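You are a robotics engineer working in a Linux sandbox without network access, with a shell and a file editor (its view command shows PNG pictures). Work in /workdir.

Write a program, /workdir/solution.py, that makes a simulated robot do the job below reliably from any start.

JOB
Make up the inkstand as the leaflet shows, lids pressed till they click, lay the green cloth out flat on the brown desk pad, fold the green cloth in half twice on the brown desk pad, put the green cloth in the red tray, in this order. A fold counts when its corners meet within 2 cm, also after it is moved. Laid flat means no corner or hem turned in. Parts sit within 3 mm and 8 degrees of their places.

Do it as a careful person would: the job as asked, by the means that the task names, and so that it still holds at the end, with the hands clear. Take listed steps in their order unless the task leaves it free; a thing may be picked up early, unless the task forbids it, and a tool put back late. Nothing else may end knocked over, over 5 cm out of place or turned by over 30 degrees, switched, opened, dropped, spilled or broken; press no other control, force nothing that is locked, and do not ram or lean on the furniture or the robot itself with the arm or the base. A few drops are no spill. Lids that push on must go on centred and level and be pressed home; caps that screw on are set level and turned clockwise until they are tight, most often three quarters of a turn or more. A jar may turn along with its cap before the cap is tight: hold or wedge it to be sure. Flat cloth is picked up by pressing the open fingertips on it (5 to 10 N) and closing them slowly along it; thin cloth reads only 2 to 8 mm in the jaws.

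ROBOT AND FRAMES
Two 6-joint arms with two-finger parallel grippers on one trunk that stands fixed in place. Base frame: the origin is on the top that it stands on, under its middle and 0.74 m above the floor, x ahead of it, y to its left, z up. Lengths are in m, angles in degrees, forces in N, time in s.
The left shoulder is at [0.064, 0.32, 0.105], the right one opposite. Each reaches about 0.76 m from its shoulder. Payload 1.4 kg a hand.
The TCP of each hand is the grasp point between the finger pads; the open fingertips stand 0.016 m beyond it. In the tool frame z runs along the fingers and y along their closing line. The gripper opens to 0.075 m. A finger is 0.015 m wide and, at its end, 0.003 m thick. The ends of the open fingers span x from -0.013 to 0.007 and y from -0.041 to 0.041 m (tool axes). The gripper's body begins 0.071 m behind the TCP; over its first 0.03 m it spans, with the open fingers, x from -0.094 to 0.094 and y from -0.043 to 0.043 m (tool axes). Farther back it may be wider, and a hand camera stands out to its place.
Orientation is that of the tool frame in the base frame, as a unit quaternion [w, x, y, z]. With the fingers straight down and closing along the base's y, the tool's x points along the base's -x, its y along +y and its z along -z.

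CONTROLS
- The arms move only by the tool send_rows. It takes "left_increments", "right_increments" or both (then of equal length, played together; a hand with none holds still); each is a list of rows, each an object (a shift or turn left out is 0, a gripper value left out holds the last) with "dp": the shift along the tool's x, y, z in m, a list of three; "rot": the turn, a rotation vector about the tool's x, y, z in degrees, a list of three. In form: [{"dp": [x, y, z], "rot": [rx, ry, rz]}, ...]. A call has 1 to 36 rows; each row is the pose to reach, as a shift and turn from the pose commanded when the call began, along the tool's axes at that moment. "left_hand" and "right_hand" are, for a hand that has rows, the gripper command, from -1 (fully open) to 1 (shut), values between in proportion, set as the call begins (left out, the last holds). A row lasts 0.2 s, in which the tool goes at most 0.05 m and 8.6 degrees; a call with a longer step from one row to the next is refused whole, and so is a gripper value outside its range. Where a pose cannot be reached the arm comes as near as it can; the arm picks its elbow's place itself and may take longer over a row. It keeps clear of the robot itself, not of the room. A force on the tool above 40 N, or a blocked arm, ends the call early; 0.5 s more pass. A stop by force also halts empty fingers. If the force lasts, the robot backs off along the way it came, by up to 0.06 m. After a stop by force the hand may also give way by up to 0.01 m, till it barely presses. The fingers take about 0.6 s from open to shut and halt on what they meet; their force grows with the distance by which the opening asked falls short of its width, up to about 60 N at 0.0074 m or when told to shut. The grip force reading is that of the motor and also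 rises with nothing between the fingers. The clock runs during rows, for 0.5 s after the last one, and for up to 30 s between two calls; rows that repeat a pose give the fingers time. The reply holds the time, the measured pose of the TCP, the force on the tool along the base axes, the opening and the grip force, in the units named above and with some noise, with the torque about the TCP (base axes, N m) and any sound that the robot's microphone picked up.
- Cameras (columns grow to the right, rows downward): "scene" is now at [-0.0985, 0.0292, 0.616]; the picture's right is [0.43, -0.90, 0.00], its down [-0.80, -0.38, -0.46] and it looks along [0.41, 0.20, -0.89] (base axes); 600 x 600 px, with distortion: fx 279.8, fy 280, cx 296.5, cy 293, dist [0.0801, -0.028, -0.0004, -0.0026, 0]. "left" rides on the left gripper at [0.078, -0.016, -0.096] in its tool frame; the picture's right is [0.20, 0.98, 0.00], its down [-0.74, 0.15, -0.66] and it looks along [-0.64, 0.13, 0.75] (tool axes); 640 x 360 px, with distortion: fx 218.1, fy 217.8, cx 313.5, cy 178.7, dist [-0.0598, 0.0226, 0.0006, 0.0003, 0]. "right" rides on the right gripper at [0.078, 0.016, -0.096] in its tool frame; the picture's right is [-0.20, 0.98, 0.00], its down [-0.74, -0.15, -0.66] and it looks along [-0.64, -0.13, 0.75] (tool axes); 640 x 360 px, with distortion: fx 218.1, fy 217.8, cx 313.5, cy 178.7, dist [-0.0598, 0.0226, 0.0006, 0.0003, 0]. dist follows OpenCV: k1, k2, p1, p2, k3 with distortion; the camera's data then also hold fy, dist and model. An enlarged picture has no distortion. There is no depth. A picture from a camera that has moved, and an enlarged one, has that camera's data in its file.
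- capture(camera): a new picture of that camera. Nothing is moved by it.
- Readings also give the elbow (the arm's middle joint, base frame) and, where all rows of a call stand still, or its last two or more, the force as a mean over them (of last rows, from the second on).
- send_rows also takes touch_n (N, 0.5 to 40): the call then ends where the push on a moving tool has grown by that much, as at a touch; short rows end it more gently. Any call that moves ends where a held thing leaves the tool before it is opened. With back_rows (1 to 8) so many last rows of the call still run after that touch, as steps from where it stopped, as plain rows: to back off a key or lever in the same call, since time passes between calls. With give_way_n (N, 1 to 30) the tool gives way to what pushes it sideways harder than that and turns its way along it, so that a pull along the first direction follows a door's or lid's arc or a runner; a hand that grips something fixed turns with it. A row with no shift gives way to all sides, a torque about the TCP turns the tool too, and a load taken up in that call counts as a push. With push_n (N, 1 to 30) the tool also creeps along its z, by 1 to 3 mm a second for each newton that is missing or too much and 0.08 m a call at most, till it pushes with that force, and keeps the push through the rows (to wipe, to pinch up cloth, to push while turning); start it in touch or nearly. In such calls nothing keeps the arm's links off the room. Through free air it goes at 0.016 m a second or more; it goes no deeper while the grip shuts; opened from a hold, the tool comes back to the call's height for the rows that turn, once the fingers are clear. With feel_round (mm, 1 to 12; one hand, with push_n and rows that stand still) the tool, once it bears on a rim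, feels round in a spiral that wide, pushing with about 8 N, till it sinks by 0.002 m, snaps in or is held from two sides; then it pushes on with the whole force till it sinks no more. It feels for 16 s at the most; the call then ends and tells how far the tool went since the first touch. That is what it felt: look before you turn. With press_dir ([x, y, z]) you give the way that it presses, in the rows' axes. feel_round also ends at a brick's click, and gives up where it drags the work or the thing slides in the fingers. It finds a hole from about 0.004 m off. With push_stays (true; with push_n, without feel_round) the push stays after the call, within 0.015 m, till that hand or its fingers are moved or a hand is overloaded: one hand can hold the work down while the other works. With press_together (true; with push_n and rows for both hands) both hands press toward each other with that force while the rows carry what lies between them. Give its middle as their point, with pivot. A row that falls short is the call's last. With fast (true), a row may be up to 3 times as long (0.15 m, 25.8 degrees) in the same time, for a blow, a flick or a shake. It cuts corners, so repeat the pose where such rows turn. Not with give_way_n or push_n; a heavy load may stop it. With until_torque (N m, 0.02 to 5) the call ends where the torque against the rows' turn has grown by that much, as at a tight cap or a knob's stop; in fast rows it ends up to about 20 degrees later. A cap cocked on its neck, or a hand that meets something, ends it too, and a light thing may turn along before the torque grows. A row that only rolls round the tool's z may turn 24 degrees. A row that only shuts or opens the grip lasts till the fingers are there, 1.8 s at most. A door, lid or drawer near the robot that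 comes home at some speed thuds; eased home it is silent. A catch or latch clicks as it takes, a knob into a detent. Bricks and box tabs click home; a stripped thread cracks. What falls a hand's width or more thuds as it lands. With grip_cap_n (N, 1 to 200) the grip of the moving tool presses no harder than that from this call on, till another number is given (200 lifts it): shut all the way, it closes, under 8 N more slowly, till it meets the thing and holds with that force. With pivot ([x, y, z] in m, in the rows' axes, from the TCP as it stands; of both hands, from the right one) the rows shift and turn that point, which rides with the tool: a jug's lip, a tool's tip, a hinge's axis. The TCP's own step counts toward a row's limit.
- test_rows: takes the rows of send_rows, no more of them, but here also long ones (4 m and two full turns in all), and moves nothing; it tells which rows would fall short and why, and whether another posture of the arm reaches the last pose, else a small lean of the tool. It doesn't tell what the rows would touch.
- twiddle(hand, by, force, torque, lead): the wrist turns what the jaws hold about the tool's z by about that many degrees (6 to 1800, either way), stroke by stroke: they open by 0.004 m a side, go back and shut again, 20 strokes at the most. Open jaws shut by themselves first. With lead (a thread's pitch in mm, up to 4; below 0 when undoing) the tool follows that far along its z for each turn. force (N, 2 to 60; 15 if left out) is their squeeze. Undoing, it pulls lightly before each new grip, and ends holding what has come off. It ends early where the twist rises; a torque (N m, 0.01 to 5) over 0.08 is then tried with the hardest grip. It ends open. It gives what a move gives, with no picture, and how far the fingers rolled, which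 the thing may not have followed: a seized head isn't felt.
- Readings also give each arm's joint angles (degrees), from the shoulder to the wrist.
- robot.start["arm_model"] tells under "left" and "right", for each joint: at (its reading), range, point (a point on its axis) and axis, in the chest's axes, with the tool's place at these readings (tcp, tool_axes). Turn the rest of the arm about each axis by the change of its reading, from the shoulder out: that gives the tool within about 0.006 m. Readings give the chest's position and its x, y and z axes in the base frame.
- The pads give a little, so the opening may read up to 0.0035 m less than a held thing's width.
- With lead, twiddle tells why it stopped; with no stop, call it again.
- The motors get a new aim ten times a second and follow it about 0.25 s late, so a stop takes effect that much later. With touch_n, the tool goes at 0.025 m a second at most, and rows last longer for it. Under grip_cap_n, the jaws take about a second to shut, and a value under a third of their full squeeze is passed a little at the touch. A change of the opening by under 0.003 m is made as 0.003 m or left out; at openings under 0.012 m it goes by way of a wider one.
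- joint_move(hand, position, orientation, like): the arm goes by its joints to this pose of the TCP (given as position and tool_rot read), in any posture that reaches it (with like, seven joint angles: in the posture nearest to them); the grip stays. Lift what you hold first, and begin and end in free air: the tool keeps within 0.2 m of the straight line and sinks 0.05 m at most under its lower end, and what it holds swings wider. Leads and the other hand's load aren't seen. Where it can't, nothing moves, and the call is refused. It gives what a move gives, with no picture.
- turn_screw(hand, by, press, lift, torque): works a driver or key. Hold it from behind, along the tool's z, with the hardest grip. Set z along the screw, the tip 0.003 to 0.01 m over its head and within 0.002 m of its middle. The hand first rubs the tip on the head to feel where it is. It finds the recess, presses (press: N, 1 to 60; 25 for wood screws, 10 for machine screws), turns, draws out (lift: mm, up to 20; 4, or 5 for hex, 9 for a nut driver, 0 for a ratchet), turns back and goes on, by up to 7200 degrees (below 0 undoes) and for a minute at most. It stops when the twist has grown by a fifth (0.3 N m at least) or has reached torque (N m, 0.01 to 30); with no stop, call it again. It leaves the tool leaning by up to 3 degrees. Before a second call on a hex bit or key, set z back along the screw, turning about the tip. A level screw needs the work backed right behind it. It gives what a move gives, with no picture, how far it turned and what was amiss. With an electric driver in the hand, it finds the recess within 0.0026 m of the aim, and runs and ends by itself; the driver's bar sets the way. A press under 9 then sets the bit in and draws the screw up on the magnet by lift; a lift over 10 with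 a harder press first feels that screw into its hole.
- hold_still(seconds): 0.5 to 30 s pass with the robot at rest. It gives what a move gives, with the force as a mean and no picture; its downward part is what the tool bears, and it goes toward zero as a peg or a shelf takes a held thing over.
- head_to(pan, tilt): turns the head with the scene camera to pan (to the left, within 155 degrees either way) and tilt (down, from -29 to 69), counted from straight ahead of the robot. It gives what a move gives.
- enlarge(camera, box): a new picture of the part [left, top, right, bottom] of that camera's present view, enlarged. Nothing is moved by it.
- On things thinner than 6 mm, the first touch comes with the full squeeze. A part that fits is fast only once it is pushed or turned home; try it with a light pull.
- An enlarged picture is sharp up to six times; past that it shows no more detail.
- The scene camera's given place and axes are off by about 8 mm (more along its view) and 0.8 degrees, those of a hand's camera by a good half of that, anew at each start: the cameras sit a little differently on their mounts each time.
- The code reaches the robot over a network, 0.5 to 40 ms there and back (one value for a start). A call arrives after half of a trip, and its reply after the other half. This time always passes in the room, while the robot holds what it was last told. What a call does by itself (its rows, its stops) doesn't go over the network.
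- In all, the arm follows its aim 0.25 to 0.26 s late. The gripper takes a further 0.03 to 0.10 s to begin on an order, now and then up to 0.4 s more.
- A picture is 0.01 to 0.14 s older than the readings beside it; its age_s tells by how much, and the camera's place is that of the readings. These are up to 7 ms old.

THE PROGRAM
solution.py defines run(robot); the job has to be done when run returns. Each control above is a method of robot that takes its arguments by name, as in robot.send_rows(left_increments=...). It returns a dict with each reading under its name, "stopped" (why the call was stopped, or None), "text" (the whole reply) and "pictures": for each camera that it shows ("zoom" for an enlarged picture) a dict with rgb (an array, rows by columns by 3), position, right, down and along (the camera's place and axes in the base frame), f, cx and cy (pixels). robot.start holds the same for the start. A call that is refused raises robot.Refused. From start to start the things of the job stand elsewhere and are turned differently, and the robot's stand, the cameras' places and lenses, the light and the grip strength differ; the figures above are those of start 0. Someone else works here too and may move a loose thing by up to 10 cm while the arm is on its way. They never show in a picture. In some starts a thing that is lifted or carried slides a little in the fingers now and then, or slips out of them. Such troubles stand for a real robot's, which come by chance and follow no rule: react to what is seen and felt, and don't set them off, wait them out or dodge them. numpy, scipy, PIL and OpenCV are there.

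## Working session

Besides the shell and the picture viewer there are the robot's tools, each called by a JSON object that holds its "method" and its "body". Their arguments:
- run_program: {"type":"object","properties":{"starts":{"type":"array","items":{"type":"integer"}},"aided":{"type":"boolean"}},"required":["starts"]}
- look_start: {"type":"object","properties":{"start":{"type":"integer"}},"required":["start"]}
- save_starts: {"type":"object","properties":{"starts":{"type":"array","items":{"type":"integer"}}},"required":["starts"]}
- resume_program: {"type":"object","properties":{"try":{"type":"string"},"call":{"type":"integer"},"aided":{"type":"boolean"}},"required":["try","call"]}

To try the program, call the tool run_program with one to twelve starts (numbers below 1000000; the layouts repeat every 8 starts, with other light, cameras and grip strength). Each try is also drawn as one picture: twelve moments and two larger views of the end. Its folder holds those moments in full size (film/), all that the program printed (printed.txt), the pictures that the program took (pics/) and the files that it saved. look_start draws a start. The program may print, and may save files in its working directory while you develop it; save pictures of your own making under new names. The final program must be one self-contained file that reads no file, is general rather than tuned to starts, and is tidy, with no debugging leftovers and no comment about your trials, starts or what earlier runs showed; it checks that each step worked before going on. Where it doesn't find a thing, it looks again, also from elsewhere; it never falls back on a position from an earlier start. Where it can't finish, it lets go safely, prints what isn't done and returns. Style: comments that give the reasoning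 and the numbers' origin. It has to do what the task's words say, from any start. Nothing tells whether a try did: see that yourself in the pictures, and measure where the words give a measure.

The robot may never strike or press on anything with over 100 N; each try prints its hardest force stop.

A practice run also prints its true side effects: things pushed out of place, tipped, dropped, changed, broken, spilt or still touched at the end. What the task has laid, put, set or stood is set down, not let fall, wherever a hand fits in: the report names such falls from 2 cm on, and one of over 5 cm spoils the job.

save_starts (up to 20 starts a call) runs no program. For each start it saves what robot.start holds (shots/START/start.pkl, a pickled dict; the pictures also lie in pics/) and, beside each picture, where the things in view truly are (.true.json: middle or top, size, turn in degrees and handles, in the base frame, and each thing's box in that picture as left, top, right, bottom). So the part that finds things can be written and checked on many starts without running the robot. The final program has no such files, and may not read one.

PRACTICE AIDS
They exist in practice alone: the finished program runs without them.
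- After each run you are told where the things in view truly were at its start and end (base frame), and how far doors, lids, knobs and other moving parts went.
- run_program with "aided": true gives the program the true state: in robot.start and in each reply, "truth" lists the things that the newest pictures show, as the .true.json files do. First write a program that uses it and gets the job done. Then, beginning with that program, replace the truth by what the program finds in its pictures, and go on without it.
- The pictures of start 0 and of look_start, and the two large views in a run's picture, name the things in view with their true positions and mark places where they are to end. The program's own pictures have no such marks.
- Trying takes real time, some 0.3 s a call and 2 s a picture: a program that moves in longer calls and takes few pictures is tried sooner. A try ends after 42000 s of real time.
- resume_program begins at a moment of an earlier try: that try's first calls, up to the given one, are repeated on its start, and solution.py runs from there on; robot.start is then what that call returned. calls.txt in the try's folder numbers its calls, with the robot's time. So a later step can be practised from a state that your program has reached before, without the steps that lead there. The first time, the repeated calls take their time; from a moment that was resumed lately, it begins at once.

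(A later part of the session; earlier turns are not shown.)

```bash
cd /workdir && ls runs | tail -20 && grep -E "TROUBLE|>>|POSES|tight|FAILED|oblong|slide|Error|error" runs/069_start*/log.txt | cut -c1-220 | head -150
```

```text
067_start0
067_start11
067_start2
067_start5
067_start6
067_start9
068_start0
068_start1
068_start2
068_start3
068_start4
068_start5
069_start10
069_start11
069_start12
069_start13
069_start14
069_start15
069_start8
069_start9
runs/069_start10/log.txt:[187 308s] TROUBLE a hand does not hold the cloth
runs/069_start10/log.txt:[206 340s]    >> send_rows ['the right forearm leant on something, up to 11 N']
runs/069_start10/log.txt:[206 340s]    POSES [[0.187, 0.2708, 0.0973], [0.006, -0.576, 0.817, -0.022], 0.0443, [0.1373, 0.0966, 0.0336], [-0.024, 0.092, 0.995, 0.023], 0.0008]
runs/069_start10/log.txt:[207 341s]    >> send_rows ['left hand out of reach, approached as far as the arm can: row 1 (row 1: the arm would meet the other arm; short by 0.014 m and 1.0 degrees)']
runs/069_start10/log.txt:[207 341s]    POSES [[0.187, 0.2708, 0.0973], [0.006, -0.576, 0.817, -0.022], 0.0443, [0.1373, 0.0966, 0.0336], [-0.024, 0.092, 0.995, 0.023], 0.0008]
runs/069_start10/log.txt:[207 341s] TROUBLE a pose was out of reach
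runs/069_start10/log.txt:[209 343s]    >> send_rows ['right hand out of reach, approached as far as the arm can: row 1 (row 1: the arm would meet the other arm; short by 0.023 m and 0.0 degrees)']
runs/069_start10/log.txt:[209 343s]    POSES [[0.1862, 0.2708, 0.0973], [0.004, -0.576, 0.817, -0.021], 0.0443, [0.1376, 0.097, 0.0337], [-0.022, 0.093, 0.995, 0.024], 0.0296]
runs/069_start10/log.txt:[209 343s] FAILED Trouble('a pose was out of reach') [('main', 2216), ('spread_out', 2057), ('put_down', 1874), ('move', 710), ('follow', 707), ('play', 803)]
runs/069_start11/log.txt:[59 78s] tight [array([0.2573, 0.1955, 0.0175])] [-12. -34.  -0.] 9 room -1.30
runs/069_start11/log.txt:[59 78s] tight [array([0.2672, 0.1842, 0.0225])] [49. 48.  5.] 9 room 0.40
runs/069_start11/log.txt:[59 78s] tight [array([0.2771, 0.1729, 0.0275])] [50. 40. -3.] 9 room 0.59
runs/069_start11/log.txt:[59 78s] TROUBLE the hands are in each other's way
runs/069_start11/log.txt:[76 107s] TROUBLE a hand does not hold the cloth
runs/069_start11/log.txt:[211 342s]    slide [2. 4. 7.] [ 2. -1.  8.] | [4. 3. 6.] [-4.  1.  4.] | [1. 2. 0.] [ 1.  0. -2.]
runs/069_start11/log.txt:[224 364s]    slide [2. 4. 7.] [2. 2. 9.] | [-5. -6.  2.] [-2.  1.  7.] | [-2. -2. -1.] [ 0.  0. -2.]
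runs/069_start11/log.txt:[237 386s]    slide [3. 3. 8.] [4. 0. 8.] | [-2. -5.  4.] [-4.  1.  6.] | [3. 3. 1.] [ 0.  0. -2.]
runs/069_start11/log.txt:[250 408s]    slide [-3. -2.  4.] [ 5. -0.  9.] | [-2. -6.  4.] [-3.  0.  6.] | [3. 5. 2.] [-0.  1.  0.]
runs/069_start11/log.txt:[263 430s]    slide [4. 4. 7.] [ 1. -0.  8.] | [4. 3. 8.] [-3. -1.  6.] | [-2. -4. -1.] [ 2.  0. -0.]
runs/069_start11/log.txt:[276 453s]    slide [-2. -1.  5.] [ 4.  0. 11.] | [4. 3. 9.] [-3.  0.  7.] | [ 3.  4. -0.] [-0.  0. -1.]
runs/069_start11/log.txt:[289 475s]    slide [2. 4. 7.] [ 4. -0.  8.] | [3. 1. 7.] [-3. -0.  5.] | [3. 4. 1.] [-0. -0. -2.]
runs/069_start11/log.txt:[289 475s] TROUBLE the cloth does not slide
runs/069_start11/log.txt:[346 568s]    slide [2. 4. 7.] [ 1. -0.  9.] | [-5. -4.  3.] [-4.  1.  6.] | [2. 4. 1.] [-1.  0. -2.]
runs/069_start11/log.txt:[378 636s]    >> send_rows ['left hand out of reach, approached as far as the arm can: row 1 (row 1: the arm would meet the other arm; short by 0.012 m and 1.0 degrees)']
runs/069_start11/log.txt:[378 636s]    POSES [[0.1371, 0.2954, 0.0316], [-0.26, -0.126, 0.944, 0.162], 0.004, [0.1359, 0.0932, 0.0285], [-0.01, -0.532, 0.846, -0.031], 0.004]
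runs/069_start11/log.txt:[378 636s] TROUBLE a pose was out of reach
runs/069_start11/log.txt:[408 685s]    >> send_rows ['right hand out of reach, approached as far as the arm can: row 5 (row 5: the arm would meet the other arm; short by 0.014 m and 1.0 degrees)']
runs/069_start11/log.txt:[408 685s]    POSES [[0.3661, 0.104, 0.1165], [0.02, 0.646, 0.762, -0.033], 0.0025, [0.1524, 0.0762, 0.1088], [-0.132, 0.711, -0.688, -0.063], 0.0018]
runs/069_start11/log.txt:[408 685s] TROUBLE a pose was out of reach
runs/069_start11/log.txt:[409 687s]    >> send_rows ['right hand out of reach, approached as far as the arm can: row 5 (row 5: the arm would meet the other arm; short by 0.003 m and 3.0 degrees)']
runs/069_start11/log.txt:[409 687s]    POSES [[0.3668, 0.1168, 0.1241], [0.026, 0.414, 0.909, -0.039], 0.0025, [0.1528, 0.0864, 0.1169], [0.137, -0.629, 0.763, 0.067], 0.0018]
runs/069_start11/log.txt:[411 689s]    >> send_rows ['right hand out of reach, approached as far as the arm can: row 1 (row 1: the arm would meet the other arm; short by 0.01 m and 0.0 degrees)']
runs/069_start11/log.txt:[411 689s]    POSES [[0.3659, 0.1182, 0.136], [0.026, 0.412, 0.91, -0.039], 0.0396, [0.1523, 0.0862, 0.1194], [0.136, -0.627, 0.764, 0.067], 0.04]
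runs/069_start11/log.txt:[411 689s] FAILED Trouble('a pose was out of reach') [('main', 2216), ('spread_out', 2057), ('put_down', 1883), ('let_go', 1819), ('lift_off', 1733), ('shift', 1729), ('carry', 1717), ('travel', 
runs/069_start12/log.txt:[73 101s] TROUBLE a hand does not hold the cloth
runs/069_start12/log.txt:[174 281s]    slide [-0. -0.  6.] [-1.  0.  6.] | [-0.  2. 10.] [-3. -1.  2.] | [-1. -1. -1.] [ 1. -1. -1.]
runs/069_start12/log.txt:[187 304s]    slide [2. 4. 6.] [2. 0. 8.] | [2. 4. 7.] [-3. -1.  6.] | [3. 4. 0.] [ 0. -1. -2.]
runs/069_start12/log.txt:[220 372s]    >> send_rows ['left hand out of reach, approached as far as the arm can: row 1 (row 1: the arm would meet the other arm; short by 0.007 m and 4.0 degrees)', 'right hand out of reach
runs/069_start12/log.txt:[220 372s]    POSES [[0.1423, 0.2918, 0.0212], [-0.223, -0.236, 0.945, 0.045], 0.0039, [0.1392, 0.0706, 0.024], [-0.063, -0.547, 0.831, -0.081], 0.0036]
runs/069_start12/log.txt:[220 372s] TROUBLE a pose was out of reach
runs/069_start12/log.txt:[222 374s]    >> send_rows ['right hand out of reach, approached as far as the arm can: row 2 (row 2: joint 4 at its end (1 is at the shoulder); short by 0.019 m and 0.0 degrees)']
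runs/069_start12/log.txt:[222 374s] FAILED Trouble('a pose was out of reach') [('main', 2216), ('spread_out', 2057), ('put_down', 1874), ('move', 710), ('follow', 707), ('play', 803)]
runs/069_start13/log.txt:[59 77s]    >> send_rows ['stopped in row 1 (right hand): the held thing left the tool; the commanded pose is now the measured one']
runs/069_start13/log.txt:[188 308s]    slide [-4. -4.  5.] [-1.  0.  7.] | [ 2.  2. 12.] [-4. -0.  7.] | [3. 4. 1.] [2. 1. 0.]
runs/069_start13/log.txt:[201 330s]    slide [1. 3. 9.] [3. 0. 9.] | [2. 1. 8.] [-4.  1.  6.] | [2. 2. 0.] [ 0.  0. -2.]
runs/069_start13/log.txt:[214 352s]    slide [3. 4. 6.] [3. 0. 8.] | [3. 4. 6.] [-2. -1.  7.] | [4. 3. 0.] [-1.  1. -2.]
runs/069_start13/log.txt:[227 376s]    slide [0. 1. 6.] [ 5.  0. 10.] | [-3. -3.  4.] [-5.  1.  6.] | [3. 3. 1.] [ 1.  1. -2.]
runs/069_start13/log.txt:[259 445s]    slide [1. 1. 7.] [ 2. -1.  7.] | [ 4.  2. 15.] [ 2. -0.  4.] | [-1. -3. -0.] [ 1.  0. -1.]
runs/069_start13/log.txt:[268 462s] oblong off [ 13.   8.  -1. -18.] blunt [4. 3. 5. 1.] ragged 27 skew 0.5 [0.2444 0.2045]
runs/069_start13/log.txt:[279 479s]    slide [4. 5. 8.] [-1. -1.  6.] | [3. 5. 8.] [-3.  1.  6.] | [4. 4. 1.] [ 0.  0. -0.]
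runs/069_start13/log.txt:[292 502s]    slide [4. 5. 7.] [-1. -1.  7.] | [-1.  1.  6.] [-4.  1.  6.] | [ 0.  1. -1.] [ 2. -0. -1.]
runs/069_start13/log.txt:[324 570s]    slide [1. 4. 8.] [ 0. -1.  8.] | [ 4. -2. 12.] [-0.  1.  4.] | [-0. -3. -1.] [ 0.  0. -1.]
runs/069_start13/log.txt:[333 586s] oblong off [ 14.   8.  -0. -19.] blunt [2. 3. 3. 1.] ragged 27 skew 0.3 [0.2461 0.213 ]
runs/069_start13/log.txt:[344 604s]    slide [-0.  1.  7.] [4. 1. 6.] | [-4. -2.  5.] [-3.  1.  6.] | [3. 4. 0.] [ 2.  1. -1.]
runs/069_start13/log.txt:[357 627s]    slide [4. 4. 7.] [4. 1. 9.] | [1. 3. 8.] [-5.  1.  6.] | [-2. -2. -1.] [-2.  1. -1.]
runs/069_start13/log.txt:[390 697s]    slide [-2. -4.  4.] [-1.  0.  8.] | [ 3.  1. 13.] [-0.  0.  2.] | [1. 2. 0.] [ 2. -0.  1.]
runs/069_start13/log.txt:[399 714s] oblong off [ 14.   7.  -3. -18.] blunt [3. 3. 2. 1.] ragged 24 skew 0.1 [0.2456 0.2179]
runs/069_start13/log.txt:[410 732s]    slide [3. 3. 8.] [4. 1. 9.] | [2. 5. 7.] [-4.  1.  7.] | [3. 5. 0.] [ 0. -0. -1.]
runs/069_start13/log.txt:[423 754s]    slide [2. 3. 7.] [3. 1. 8.] | [-0.  1.  9.] [-5. -0.  4.] | [3. 5. 1.] [ 0.  0. -2.]
runs/069_start13/log.txt:[455 823s]    slide [2. 7. 9.] [2. 0. 4.] | [ 4.  4. 13.] [ 1. -0.  5.] | [ 1.  1. -1.] [1. 0. 1.]
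runs/069_start13/log.txt:[456 823s]    >> send_rows ['right hand out of reach, approached as far as the arm can: row 1 (row 1: the arm would meet the other arm; short by 0.035 m and 4.0 degrees)']
runs/069_start13/log.txt:[456 823s]    POSES [[0.1487, 0.2958, 0.0653], [0.013, -0.128, 0.957, 0.261], 0.0036, [0.1371, 0.0778, 0.0654], [0.085, -0.549, 0.832, 0.009], 0.0032]
runs/069_start13/log.txt:[456 823s] FAILED Trouble('a pose was out of reach') [('main', 2216), ('spread_out', 2040), ('inspect', 1892), ('step_aside', 1003), ('go', 704), ('follow', 707), ('play', 803)]
runs/069_start14/log.txt:[229 377s]    slide [3. 4. 7.] [2. 0. 8.] | [0. 2. 8.] [-4.  1.  8.] | [3. 3. 0.] [ 1.  0. -1.]
runs/069_start14/log.txt:[243 400s] TROUBLE a hand does not hold the cloth
runs/069_start14/log.txt:[260 432s]    slide [-0.  1.  7.] [ 3. -0. 11.] | [ 4.  3. 12.] [ 4. -1. 18.] | [ 1. -0. -2.] [ 1.  1. -2.]
runs/069_start14/log.txt:[312 524s]    slide [2. 2. 8.] [ 2. -0.  9.] | [0. 4. 9.] [-4.  0.  7.] | [-0. -1. -1.] [-1. -0. -2.]
runs/069_start14/log.txt:[326 547s] TROUBLE a hand does not hold the cloth
runs/069_start14/log.txt:[343 579s]    slide [2. 4. 5.] [3. 1. 8.] | [ 1. -2.  8.] [ 5. -0. 20.] | [-0. -0. -1.] [ 0. -1. -1.]
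runs/069_start14/log.txt:[347 585s] FAILED Trouble('the cloth does not come to lie flat') [('main', 2216), ('spread_out', 2060)]
runs/069_start15/log.txt:[70 97s]    >> send_rows ['stopped in row 1 (left hand): the held thing left the tool; the commanded pose is now the measured one']
runs/069_start15/log.txt:[143 236s]    slide [-2. -4.  4.] [ 3. -0.  8.] | [-5. -4.  3.] [-5. -1.  6.] | [-4. -4. -1.] [ 1. -1.  0.]
runs/069_start15/log.txt:[175 305s]    slide [0. 2. 5.] [1. 2. 9.] | [ 4.  0. 14.] [ 1.  1. 11.] | [-1. -4. -1.] [ 0.  1. -1.]
runs/069_start15/log.txt:[224 393s]    slide [5. 6. 8.] [5. 0. 7.] | [1. 3. 8.] [-4. -2.  5.] | [4. 4. 0.] [-1. -0. -1.]
runs/069_start15/log.txt:[255 459s] tight [array([0.1306, 0.0973, 0.0491]), array([0.1376, 0.3032, 0.0487])] [-1.  1. -0.  7. 36. 14.] 16 room 0.58
runs/069_start15/log.txt:[256 462s]    >> send_rows ['left hand out of reach, approached as far as the arm can: row 3 (row 3: the arm would meet the other arm; short by 0.009 m and 4.0 degrees)', 'right hand out of reach
runs/069_start15/log.txt:[256 462s]    POSES [[0.1427, 0.2974, 0.031], [-0.341, -0.104, 0.925, 0.131], 0.0032, [0.1268, 0.1001, 0.0356], [-0.037, -0.526, 0.85, 0.016], 0.0043]
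runs/069_start15/log.txt:[256 462s] TROUBLE a pose was out of reach
runs/069_start15/log.txt:[260 467s]    >> send_rows ['left hand out of reach, approached as far as the arm can: row 3 (row 3: the arm would meet the other arm; short by 0.003 m and 0.0 degrees)']
runs/069_start15/log.txt:[260 467s]    POSES [[0.1567, 0.2939, 0.0672], [-0.344, -0.102, 0.924, 0.129], 0.0292, [0.1276, 0.1003, 0.077], [-0.036, -0.525, 0.85, 0.017], 0.0293]
runs/069_start15/log.txt:[286 510s]    >> send_rows ['right hand out of reach, approached as far as the arm can: row 5 (row 5: the arm would meet the other arm; short by 0.011 m and 0.0 degrees)']
runs/069_start15/log.txt:[286 510s]    POSES [[0.3637, 0.0925, 0.1186], [0.036, 0.645, 0.763, -0.024], 0.0022, [0.1451, 0.0827, 0.1114], [-0.155, 0.72, -0.673, -0.07], 0.002]
runs/069_start15/log.txt:[286 510s] TROUBLE a pose was out of reach
runs/069_start15/log.txt:[287 512s]    >> send_rows ['right hand out of reach, approached as far as the arm can: row 3 (row 3: the arm would meet the other arm; short by 0.003 m and 4.0 degrees)']
runs/069_start15/log.txt:[287 512s]    POSES [[0.3647, 0.0991, 0.1248], [0.039, 0.511, 0.858, -0.029], 0.0022, [0.1454, 0.0874, 0.1168], [0.157, -0.683, 0.71, 0.072], 0.002]
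runs/069_start15/log.txt:[289 515s]    >> send_rows ['right hand out of reach, approached as far as the arm can: row 1 (row 1: the arm would meet the other arm; short by 0.012 m and 0.0 degrees)']
runs/069_start15/log.txt:[289 515s]    POSES [[0.3634, 0.1004, 0.1365], [0.038, 0.508, 0.86, -0.029], 0.0391, [0.1448, 0.088, 0.1176], [0.157, -0.683, 0.709, 0.072], 0.0391]
runs/069_start15/log.txt:[289 515s] FAILED Trouble('a pose was out of reach') [('main', 2216), ('spread_out', 2057), ('put_down', 1883), ('let_go', 1819), ('lift_off', 1733), ('shift', 1729), ('carry', 1717), ('travel', 
runs/069_start8/log.txt:[59 77s]    >> send_rows ['stopped in row 1 (right hand): the held thing left the tool; the commanded pose is now the measured one']
runs/069_start8/log.txt:[63 81s] tight [array([0.2538, 0.1855, 0.0211])] [42. 62.  3.] 9 room 0.12
runs/069_start8/log.txt:[63 81s] tight [array([0.2635, 0.1741, 0.0261])] [53. 46.  4.] 9 room 0.30
runs/069_start8/log.txt:[63 81s] tight [array([0.2732, 0.1626, 0.0311])] [57. 48.  6.] 9 room 0.60
runs/069_start8/log.txt:[63 81s] TROUBLE the hands are in each other's way
runs/069_start8/log.txt:[118 185s]    slide [1. 1. 8.] [4. 0. 8.] | [-5. -5.  5.] [ 2. -2.  6.] | [2. 3. 1.] [-1. -1.  0.]
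runs/069_start8/log.txt:[131 208s]    slide [5. 4. 8.] [-0. -0.  9.] | [ 2.  4. 10.] [-3. -1.  8.] | [3. 4. 1.] [ 0. -1. -2.]
runs/069_start8/log.txt:[135 213s] TROUBLE the cloth shows no straight edge
runs/069_start8/log.txt:[150 238s]    slide [3. 6. 7.] [ 2. -1.  8.] | [ 4.  4. 11.] [ 3.  1. 12.] | [-2. -6. -1.] [-0. -1. -2.]
runs/069_start8/log.txt:[165 262s]    slide [3. 5. 9.] [ 2. -0.  8.] | [-5. -4.  2.] [-4. -0.  6.] | [4. 4. 1.] [ 0. -0. -2.]
runs/069_start8/log.txt:[178 284s]    slide [3. 4. 8.] [3. 0. 9.] | [-5. -4.  4.] [-5.  0.  6.] | [-3. -4. -1.] [-0.  0. -2.]
runs/069_start8/log.txt:[182 290s] TROUBLE the cloth shows no straight edge
runs/069_start8/log.txt:[197 314s]    slide [-1. -2.  3.] [ 3. -1.  8.] | [ 4.  4. 10.] [ 4.  0. 13.] | [ 0.  0. -0.] [ 1.  1. -1.]
runs/069_start8/log.txt:[212 338s]    slide [3. 5. 5.] [ 3.  0. 10.] | [4. 4. 8.] [-2.  0.  6.] | [5. 5. 1.] [ 2.  0. -0.]
runs/069_start8/log.txt:[225 361s]    slide [3. 4. 8.] [ 2. -0.  9.] | [1. 3. 9.] [-4. -0.  7.] | [-1. -2. -3.] [-1. -0. -1.]
runs/069_start8/log.txt:[257 429s]    slide [-0.  1.  7.] [-0.  1.  8.] | [ 2. -3.  9.] [-1.  1.  3.] | [ 1. -1. -2.] [ 2. -1.  1.]
runs/069_start8/log.txt:[258 430s]    >> send_rows ['right hand out of reach, approached as far as the arm can: row 2 (row 2: the arm would meet the other arm; short by 0.014 m and 2.0 degrees)', 'the right forearm leant
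runs/069_start8/log.txt:[258 430s]    POSES [[0.1445, 0.2959, 0.0667], [-0.025, -0.135, 0.965, 0.221], 0.0043, [0.1645, 0.0584, 0.0758], [0.072, -0.609, 0.781, -0.116], 0.0041]
runs/069_start8/log.txt:[258 430s] FAILED Trouble('stopped in row 3 (right hand): the arm was blocked; the commanded pose is now the measured one') [('main', 2216), ('spread_out', 2040), ('inspect', 1892), ('step_aside',
runs/069_start9/log.txt:[147 231s]    slide [-2. -3.  4.] [-0.  0.  6.] | [-6. -7.  6.] [-4. -3.  8.] | [3. 5. 1.] [ 1. -0. -2.]
runs/069_start9/log.txt:[160 255s]    slide [3. 5. 7.] [ 3. -0.  9.] | [ 1.  3. 10.] [-6. -0.  6.] | [4. 5. 1.] [-0. -0. -0.]
runs/069_start9/log.txt:[174 277s] TROUBLE a hand does not hold the cloth
runs/069_start9/log.txt:[191 309s]    slide [ 0. -0.  5.] [3. 0. 8.] | [ 5.  3. 10.] [ 4.  0. 14.] | [-0.  1.  0.] [ 2. -1.  1.]
runs/069_start9/log.txt:[246 403s]    slide [0. 1. 6.] [3. 0. 9.] | [-6. -5.  4.] [-4.  0.  7.] | [8. 8. 1.] [3. 0. 0.]
runs/069_start9/log.txt:[277 470s] tight [array([0.1294, 0.0968, 0.05  ]), array([0.1364, 0.3035, 0.0493])] [ 1.  2. -3.  8. 34. 14.] 16 room 0.58
runs/069_start9/log.txt:[278 472s]    slide [-2. -4.  4.] [-0. -0.  8.] | [ 4.  2. 13.] [ 2.  1. 13.] | [ 1. -2.  0.] [ 0.  0. -2.]
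runs/069_start9/log.txt:[330 560s]    slide [3. 4. 9.] [-1. -0.  7.] | [2. 3. 9.] [-3.  1.  7.] | [ 1. -0.  0.] [-1. -0. -2.]
runs/069_start9/log.txt:[343 583s]    slide [2. 4. 7.] [2. 0. 8.] | [1. 4. 8.] [-4.  0.  6.] | [-2. -4. -1.] [-2. -1. -2.]
runs/069_start9/log.txt:[357 605s] TROUBLE a hand does not hold the cloth
runs/069_start9/log.txt:[374 636s]    slide [4. 7. 8.] [ 3. -0.  8.] | [ 4.  2. 11.] [1. 1. 9.] | [-0. -2. -1.] [-1. -1. -2.]
runs/069_start9/log.txt:[378 642s] FAILED Trouble('the cloth does not come to lie flat') [('main', 2216), ('spread_out', 2060)]
```

```bash
cd /workdir && wc -l src/*.py && cat src/exp.py && cat src/n_cloth.py
```

```text
   231 src/a_geo.py
   274 src/b_see.py
   349 src/c_rig.py
   198 src/d_cal.py
   102 src/dbg.py
     9 src/exp.py
   119 src/f_ink.py
   323 src/g_ink.py
   160 src/m_cloth.py
   229 src/n_cloth.py
   226 src/p_fold.py
  2220 total
def main(robot):
    rig = Rig(Spy(robot)); L, R = rig.left, rig.right
    calibrate(rig); rig.brink = find_brink(rig); find_tray(rig); rig.obstacles['parts tray'] = beside_pad(rig, 0.04); LOG('pad', rig.model['pad'], rig.brink, os.getcwd()); MARK(rig, 'cal')
    TURN[0] = 35
    spread_out(rig, 9); MARK(rig, 'flat')
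    patch = fold(rig, CLOTH_SIDE, lane(rig)); MARK(rig, 'fold1')
    turn_strip(rig, patch); MARK(rig, 'turned')
    fold(rig, HALF, lane(rig) - 0.05); SPREAD('fold2'); MARK(rig, 'fold2')
    stow(rig, lane(rig) - 0.05); SPREAD('end')


# --------------------------------------------------------- handling cloth

SCOOP_TILT = 50  # degrees from upright, as far as the hand's body allows


def sole(R):
    """From the TCP to the middle of the line on which the ends of the fingers bear."""
    return R @ [np.interp(-R[2, 0], [-0.09, 0.09], [HEEL, TOE]), 0, TIP]


def standing(point, R):
    return np.asarray(point, float) - sole(R), R


def compromise(wishes, before=None, beside=None):
    """Turns (rotation vectors) away from the wished poses that give the arms room, and the poses then.

    wishes gives each arm's (point, R); the turns are kept small and near to those before.
    A single arm makes room for the other as it stands, or for the posture beside that it is to take.
    """
    idle = [beside or arm.other.posture for arm in wishes if arm.other not in wishes]
    before = np.zeros(3 * len(wishes)) if before is None else before

    @functools.lru_cache(None)
    def posture(arm, *vector):
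        return Posture(arm, standing(wishes[arm][0], turn(vector) @ wishes[arm][1]))

    def postures(x):
        return [posture(arm, *vector) for arm, vector in zip(wishes, x.reshape(-1, 3))]

    def room(x):
        both = postures(x)
        return np.concatenate([each.room for each in both] + [[Posture.apart(*both, *idle)]])

    def misfit(x):
        return np.r_[x / 40, (x - before) / 60, np.logaddexp(0, 5 * (0.8 - room(x)))]

    x, rng = descend(misfit, before), np.random.default_rng(0)
    for _ in range(12):
        if room(x).min() < 0.7:  # caught in a corner
            x = min(x, descend(misfit, before + rng.normal(0, 15, len(x))), key=lambda x: length(misfit(x)))
    if room(x).min() < 0.6: LOG('tight', [w[0] for w in wishes.values()], x.round(), np.argmin(room(x)), 'room %.2f' % room(x).min())
    if room(x).min() < 0.4:
        raise Trouble('the arms have no room')
    return x, [each.pose for each in postures(x)]


def carry(rig, routes, step=0.025, beside=None):
    """Lead the fingertips along routes of (x, y, z, yaw), leaning no more than the arms need."""
    routes = {arm: np.array([[*arm.spot, arm.yaw], *route], float) for arm, route in routes.items()}
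    counts = np.max([length(np.diff(route, axis=0) / [0.03, 0.03, 0.04, 20]) for route in routes.values()], 0)
    fine = [np.concatenate([np.linspace(a, b, int(n) + 2)[1:] for a, b, n in zip(route, route[1:], counts)])
            for route in routes.values()]
    turns = np.concatenate([turn_of(arm.goal[1] @ down(arm.yaw, *arm.tilt).T) for arm in routes])
    stations = []
    for points in zip(*fine):
        turns, poses = compromise({arm: (p[:3], down(p[3], *arm.tilt)) for arm, p in zip(routes, points)}, turns, beside)
        stations.append(poses)
    for arm, route in routes.items():
        arm.yaw = route[-1, 3]
    return rig.travel(dict(zip(routes, zip(*stations))), step, free=False)


def carry_between(rig, way, step=0.025):
    """Lead both hands as one through stations of (x, y, z, span, turn): their middle, distance and turn from y."""
    now = wrap(heading(rig.left.spot - rig.right.spot) - 90)
    return carry(rig, {arm: [[*([x, y] + k * span / 2 * toward(turned + 90)), z, arm.yaw + turned - now]
                             for x, y, z, span, turned in way]
                       for arm, k in ((rig.left, 1), (rig.right, -1))}, step)


def shift(rig, moves, step=0.012, beside=None):
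    return carry(rig, {arm: [[*(arm.spot + move), arm.yaw]] for arm, move in moves.items()}, step, beside)


def lift_off(rig, arms):
    shift(rig, {arm: 0.05 * UP for arm in arms}, 0.02)


class Stance:
    """A way for a hand to stand on the cloth, with one open fingertip on outer and the other toward a heading.

    On spread cloth the inner finger stays (meet 1), so that the rest lies as it was seen;
    on a heap the fingers meet halfway (meet 0), or they would dig into more layers.
    """

    def __init__(self, arm, outer, direction, pitch, meet, cost):
        self.arm, self.pitch, self.meet = arm, pitch, meet
        self.spot, self.ridge = (outer + share * GATHER / 2 * toward(direction) for share in (1, 1 + meet))
        self.yaw = arm.outward(self.spot) + wrap(direction + 90 - arm.outward(self.spot), 180)
        self.inner, R = np.sign(toward(self.yaw + 90) @ toward(direction)), down(self.yaw, pitch)
        self.open = Posture(arm, standing(at(self.spot, -0.005), R), GATHER)
        self.shut = Posture(arm, standing(at(self.ridge, -0.005), R), 0.0)
        room = min(min(each.room.min(), each.apart(arm.other.posture) - 0.5) for each in (self.open, self.shut))
        self.cost = cost + (pitch / 60) ** 2 + 4 * max(0, 1.2 - room)


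def stances_on(arm, patch, i, way):
    """Stances for pinching an end of a hem. A ridge forms most surely across a hem, least so on the bias."""
    corner = patch.angles(0.03)[i] < 150
    outer, inner = patch.along_hem(i + (0 if corner else 6 * way), way)
    along = heading(inner - outer)
    choices = [(along, patch.bulge(i, way) / 0.005), (along + 90 * way, 1.0)]
    if corner:
        across = wrap(heading(patch.along_hem(i, -way)[1] - outer) - along)
        choices[1:] = [(along + np.clip(across, -95, 95), 0.6 + patch.bulge(i, -way) / 0.01), (along + across / 2, 1.0)]
    meet = int(patch.area > 0.24 * CLOTH_SIDE ** 2)
    best = [min((Stance(arm, outer, direction, pitch, meet, cost) for pitch in range(-32, 50, 8)), key=lambda each: each.cost)
            for direction, cost in choices]
    return [each for each in best if each.cost < 3.5]


def set_down(rig, wishes, force):
    poses = dict(zip(wishes, compromise(wishes)[1]))
    for arm, pose in poses.items():
        arm.go(*pose, opening=arm.opening)
    low = compromise({arm: (at(point, 0.007), R) for arm, (point, R) in wishes.items()})[1]
    rig.travel({arm: [standing(at(point, z), R if arm.opening > 0.01 else pose[1]) for z in (0.025, 0.007)]
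                for (arm, (point, R)), pose in zip(wishes.items(), low)}, 0.015)
    for arm in wishes:
        press(arm, force)


def work_fingers(rig, arms, opening, meet=0, step=0.007, rest=0, cap=40):
    """Open or shut pressing fingers; meet 1 keeps the inner one still, 0 their middle.

    They go in steps, because a lower layer of cloth only follows fingers that are slow.
    """
    starts = {arm: (*arm.goal, arm.opening) for arm in arms}
    steps = max(1, int(np.ceil(max(abs(arm.opening - opening) for arm in arms) / step)))
    for share in np.arange(1, steps + 1) / steps:
        closed = {arm: share * (start[2] - opening) for arm, start in starts.items()}
        poses = {arm: [(p + meet * arm.inner * R[:, 1] * closed[arm] / 2, R)] for arm, (p, R, _) in starts.items()}
        openings = {arm: start[2] - closed[arm] for arm, start in starts.items()}
        for _ in range(3):
            try:
                rig.play(poses, openings, rest=rest, free=False, grip_cap_n=cap)
                break
            except Trouble:  # a ridge that collapses between the fingers is taken for a thing lost
                pass


def pinch(stance):
    """Press the open fingertips on the cloth, shut them on a ridge of it and raise that a little."""
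    arm = stance.arm
    arm.yaw, arm.tilt, arm.inner, arm.opening = stance.yaw, (stance.pitch, 0), stance.inner, GATHER
    LOG('stance', arm.side, stance.spot, 'cost %.2f yaw %.0f pitch %.0f' % (stance.cost, stance.yaw, stance.pitch))
    set_down(arm.rig, {arm: (at(stance.spot, 0.08), stance.open.pose[1])}, 7)
    work_fingers(arm.rig, [arm], 0.0, stance.meet, 0.012)
    arm.grip(0.0)
    arm.move(arm.goal[0] + 0.015 * UP, step=0.006)
    LOG('pinched', arm.width)
    check_hold([arm])


def check_hold(arms):
    if min(arm.width for arm in arms) < EMPTY:
        raise Trouble('a hand does not hold the cloth')


def let_go(rig, arms, opening=0.04):
    rig.play({arm: [arm.goal] * 3 for arm in arms}, {arm: opening for arm in arms}, rest=0)
    lift_off(rig, arms)


def slide(rig, spots, pivot, goal, angle):
    """Press the hands on their spots of the cloth and draw it over the desk.

    Its point pivot comes to the goal while it turns by the angle.
    """
    for arm, spot in spots.items():
        arm.yaw, arm.tilt, arm.opening = arm.outward(spot) - angle / 2, (0, 0), 0.004
    set_down(rig, {arm: (at(spot, 0.04), down(arm.yaw)) for arm, spot in spots.items()}, 6); f0 = [arm.force.round() for arm in spots]
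    places = np.linspace([*pivot, 0], [*goal, angle], 2 + int(abs(angle) / 12))[1:]
    carry(rig, {arm: [[*placed(at(spot - pivot, arm.spot[2] - 0.001), where), arm.yaw + where[2]] for where in places]
                for arm, spot in spots.items()}, 0.008); f1 = [arm.force.round() for arm in spots]
    lift_off(rig, spots); LOG('   slide', *f0, '|', *f1, '|', *[arm.force.round() for arm in spots])


def scoop(rig, sides):
    """Take the cloth by its faces where it juts over the desk's edge; sides gives each hand's y of its edge.

    The lower finger dives past the edge, reaches 25 mm under all layers, rises with them and moves a little
    way in over the desk.
    """
    for arm in sides:
        arm.yaw, arm.tilt, arm.opening = 0.0, (0, MIRROR[arm.side] * SCOOP_TILT), FULL_OPENING
    wishes = {arm: (np.array([rig.brink + 0.02, y, 0.02]), down(0, *arm.tilt)) for arm, y in sides.items()}
    stations = {}
    for (arm, y), (_, R) in zip(sides.items(), compromise(wishes)[1]):
        arm.inner = -np.sign(R[2, 1])
        toe, slant = R @ [0.007, arm.inner * FULL_OPENING / 2, TIP], min(0, R[0, 2] / R[2, 2])
        stations[arm] = [([rig.brink + x + slant * min(z, 0), y + MIRROR[arm.side] * inward, z] - toe, R) for x, inward, z in
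                         [(0.012, -0.018, 0.015), (0.008, -0.012, -0.026), (0.005, 0.025, -0.033), (0.003, 0.025, 0.004),
                          (-0.002, 0.025, 0.004)]]
        arm.go(*stations[arm].pop(0), opening=FULL_OPENING)
    rig.travel(stations, 0.008)
    work_fingers(rig, list(sides), 0.0, 1, 0.016, 1, 20)
    for arm in sides: HAND(arm, 'scoop')
    LOG('scoop', [arm.width for arm in sides])
    check_hold(sides)


def slip_out(rig):
    """Let go of scooped cloth; the lower fingers leave sideways, so that their pulls cancel."""
    arms, apart = (rig.right, rig.left), unit(rig.left.spot - rig.right.spot)
    work_fingers(rig, arms, 0.02, 1, 0.02, 1)
    shift(rig, {arm: 0.003 * UP - MIRROR[arm.side] * 0.035 * apart for arm in arms})
    lift_off(rig, arms)


def put_down(rig):
    """After a mishap, lay whatever the hands still hold on the pad."""
    holding = [arm for arm in rig.arms if arm.opening == 0 and arm.width > EMPTY and arm.tips[2] > 0.04]
    empty = [arm for arm in rig.arms if arm not in holding]
    for arm in empty:
        arm.grip(max(arm.opening, 0.03))
        arm.move(arm.goal[0] + max(0, 0.06 - arm.tips[2]) * unit(UP - arm.goal[1][:, 2]))
    for arm in empty:
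        step_aside(rig, [arm])
    if holding:
        move = rig.model['pad'][:2] + [0.05, -0.04] - np.mean([arm.spot[:2] for arm in holding], 0)
        try:
            carry(rig, {arm: [[*(arm.spot[:2] + move), z, arm.yaw] for z in (max(arm.spot[2], 0.15), 0.02)] for arm in holding})
        except Trouble:
            pass
        let_go(rig, holding)
```

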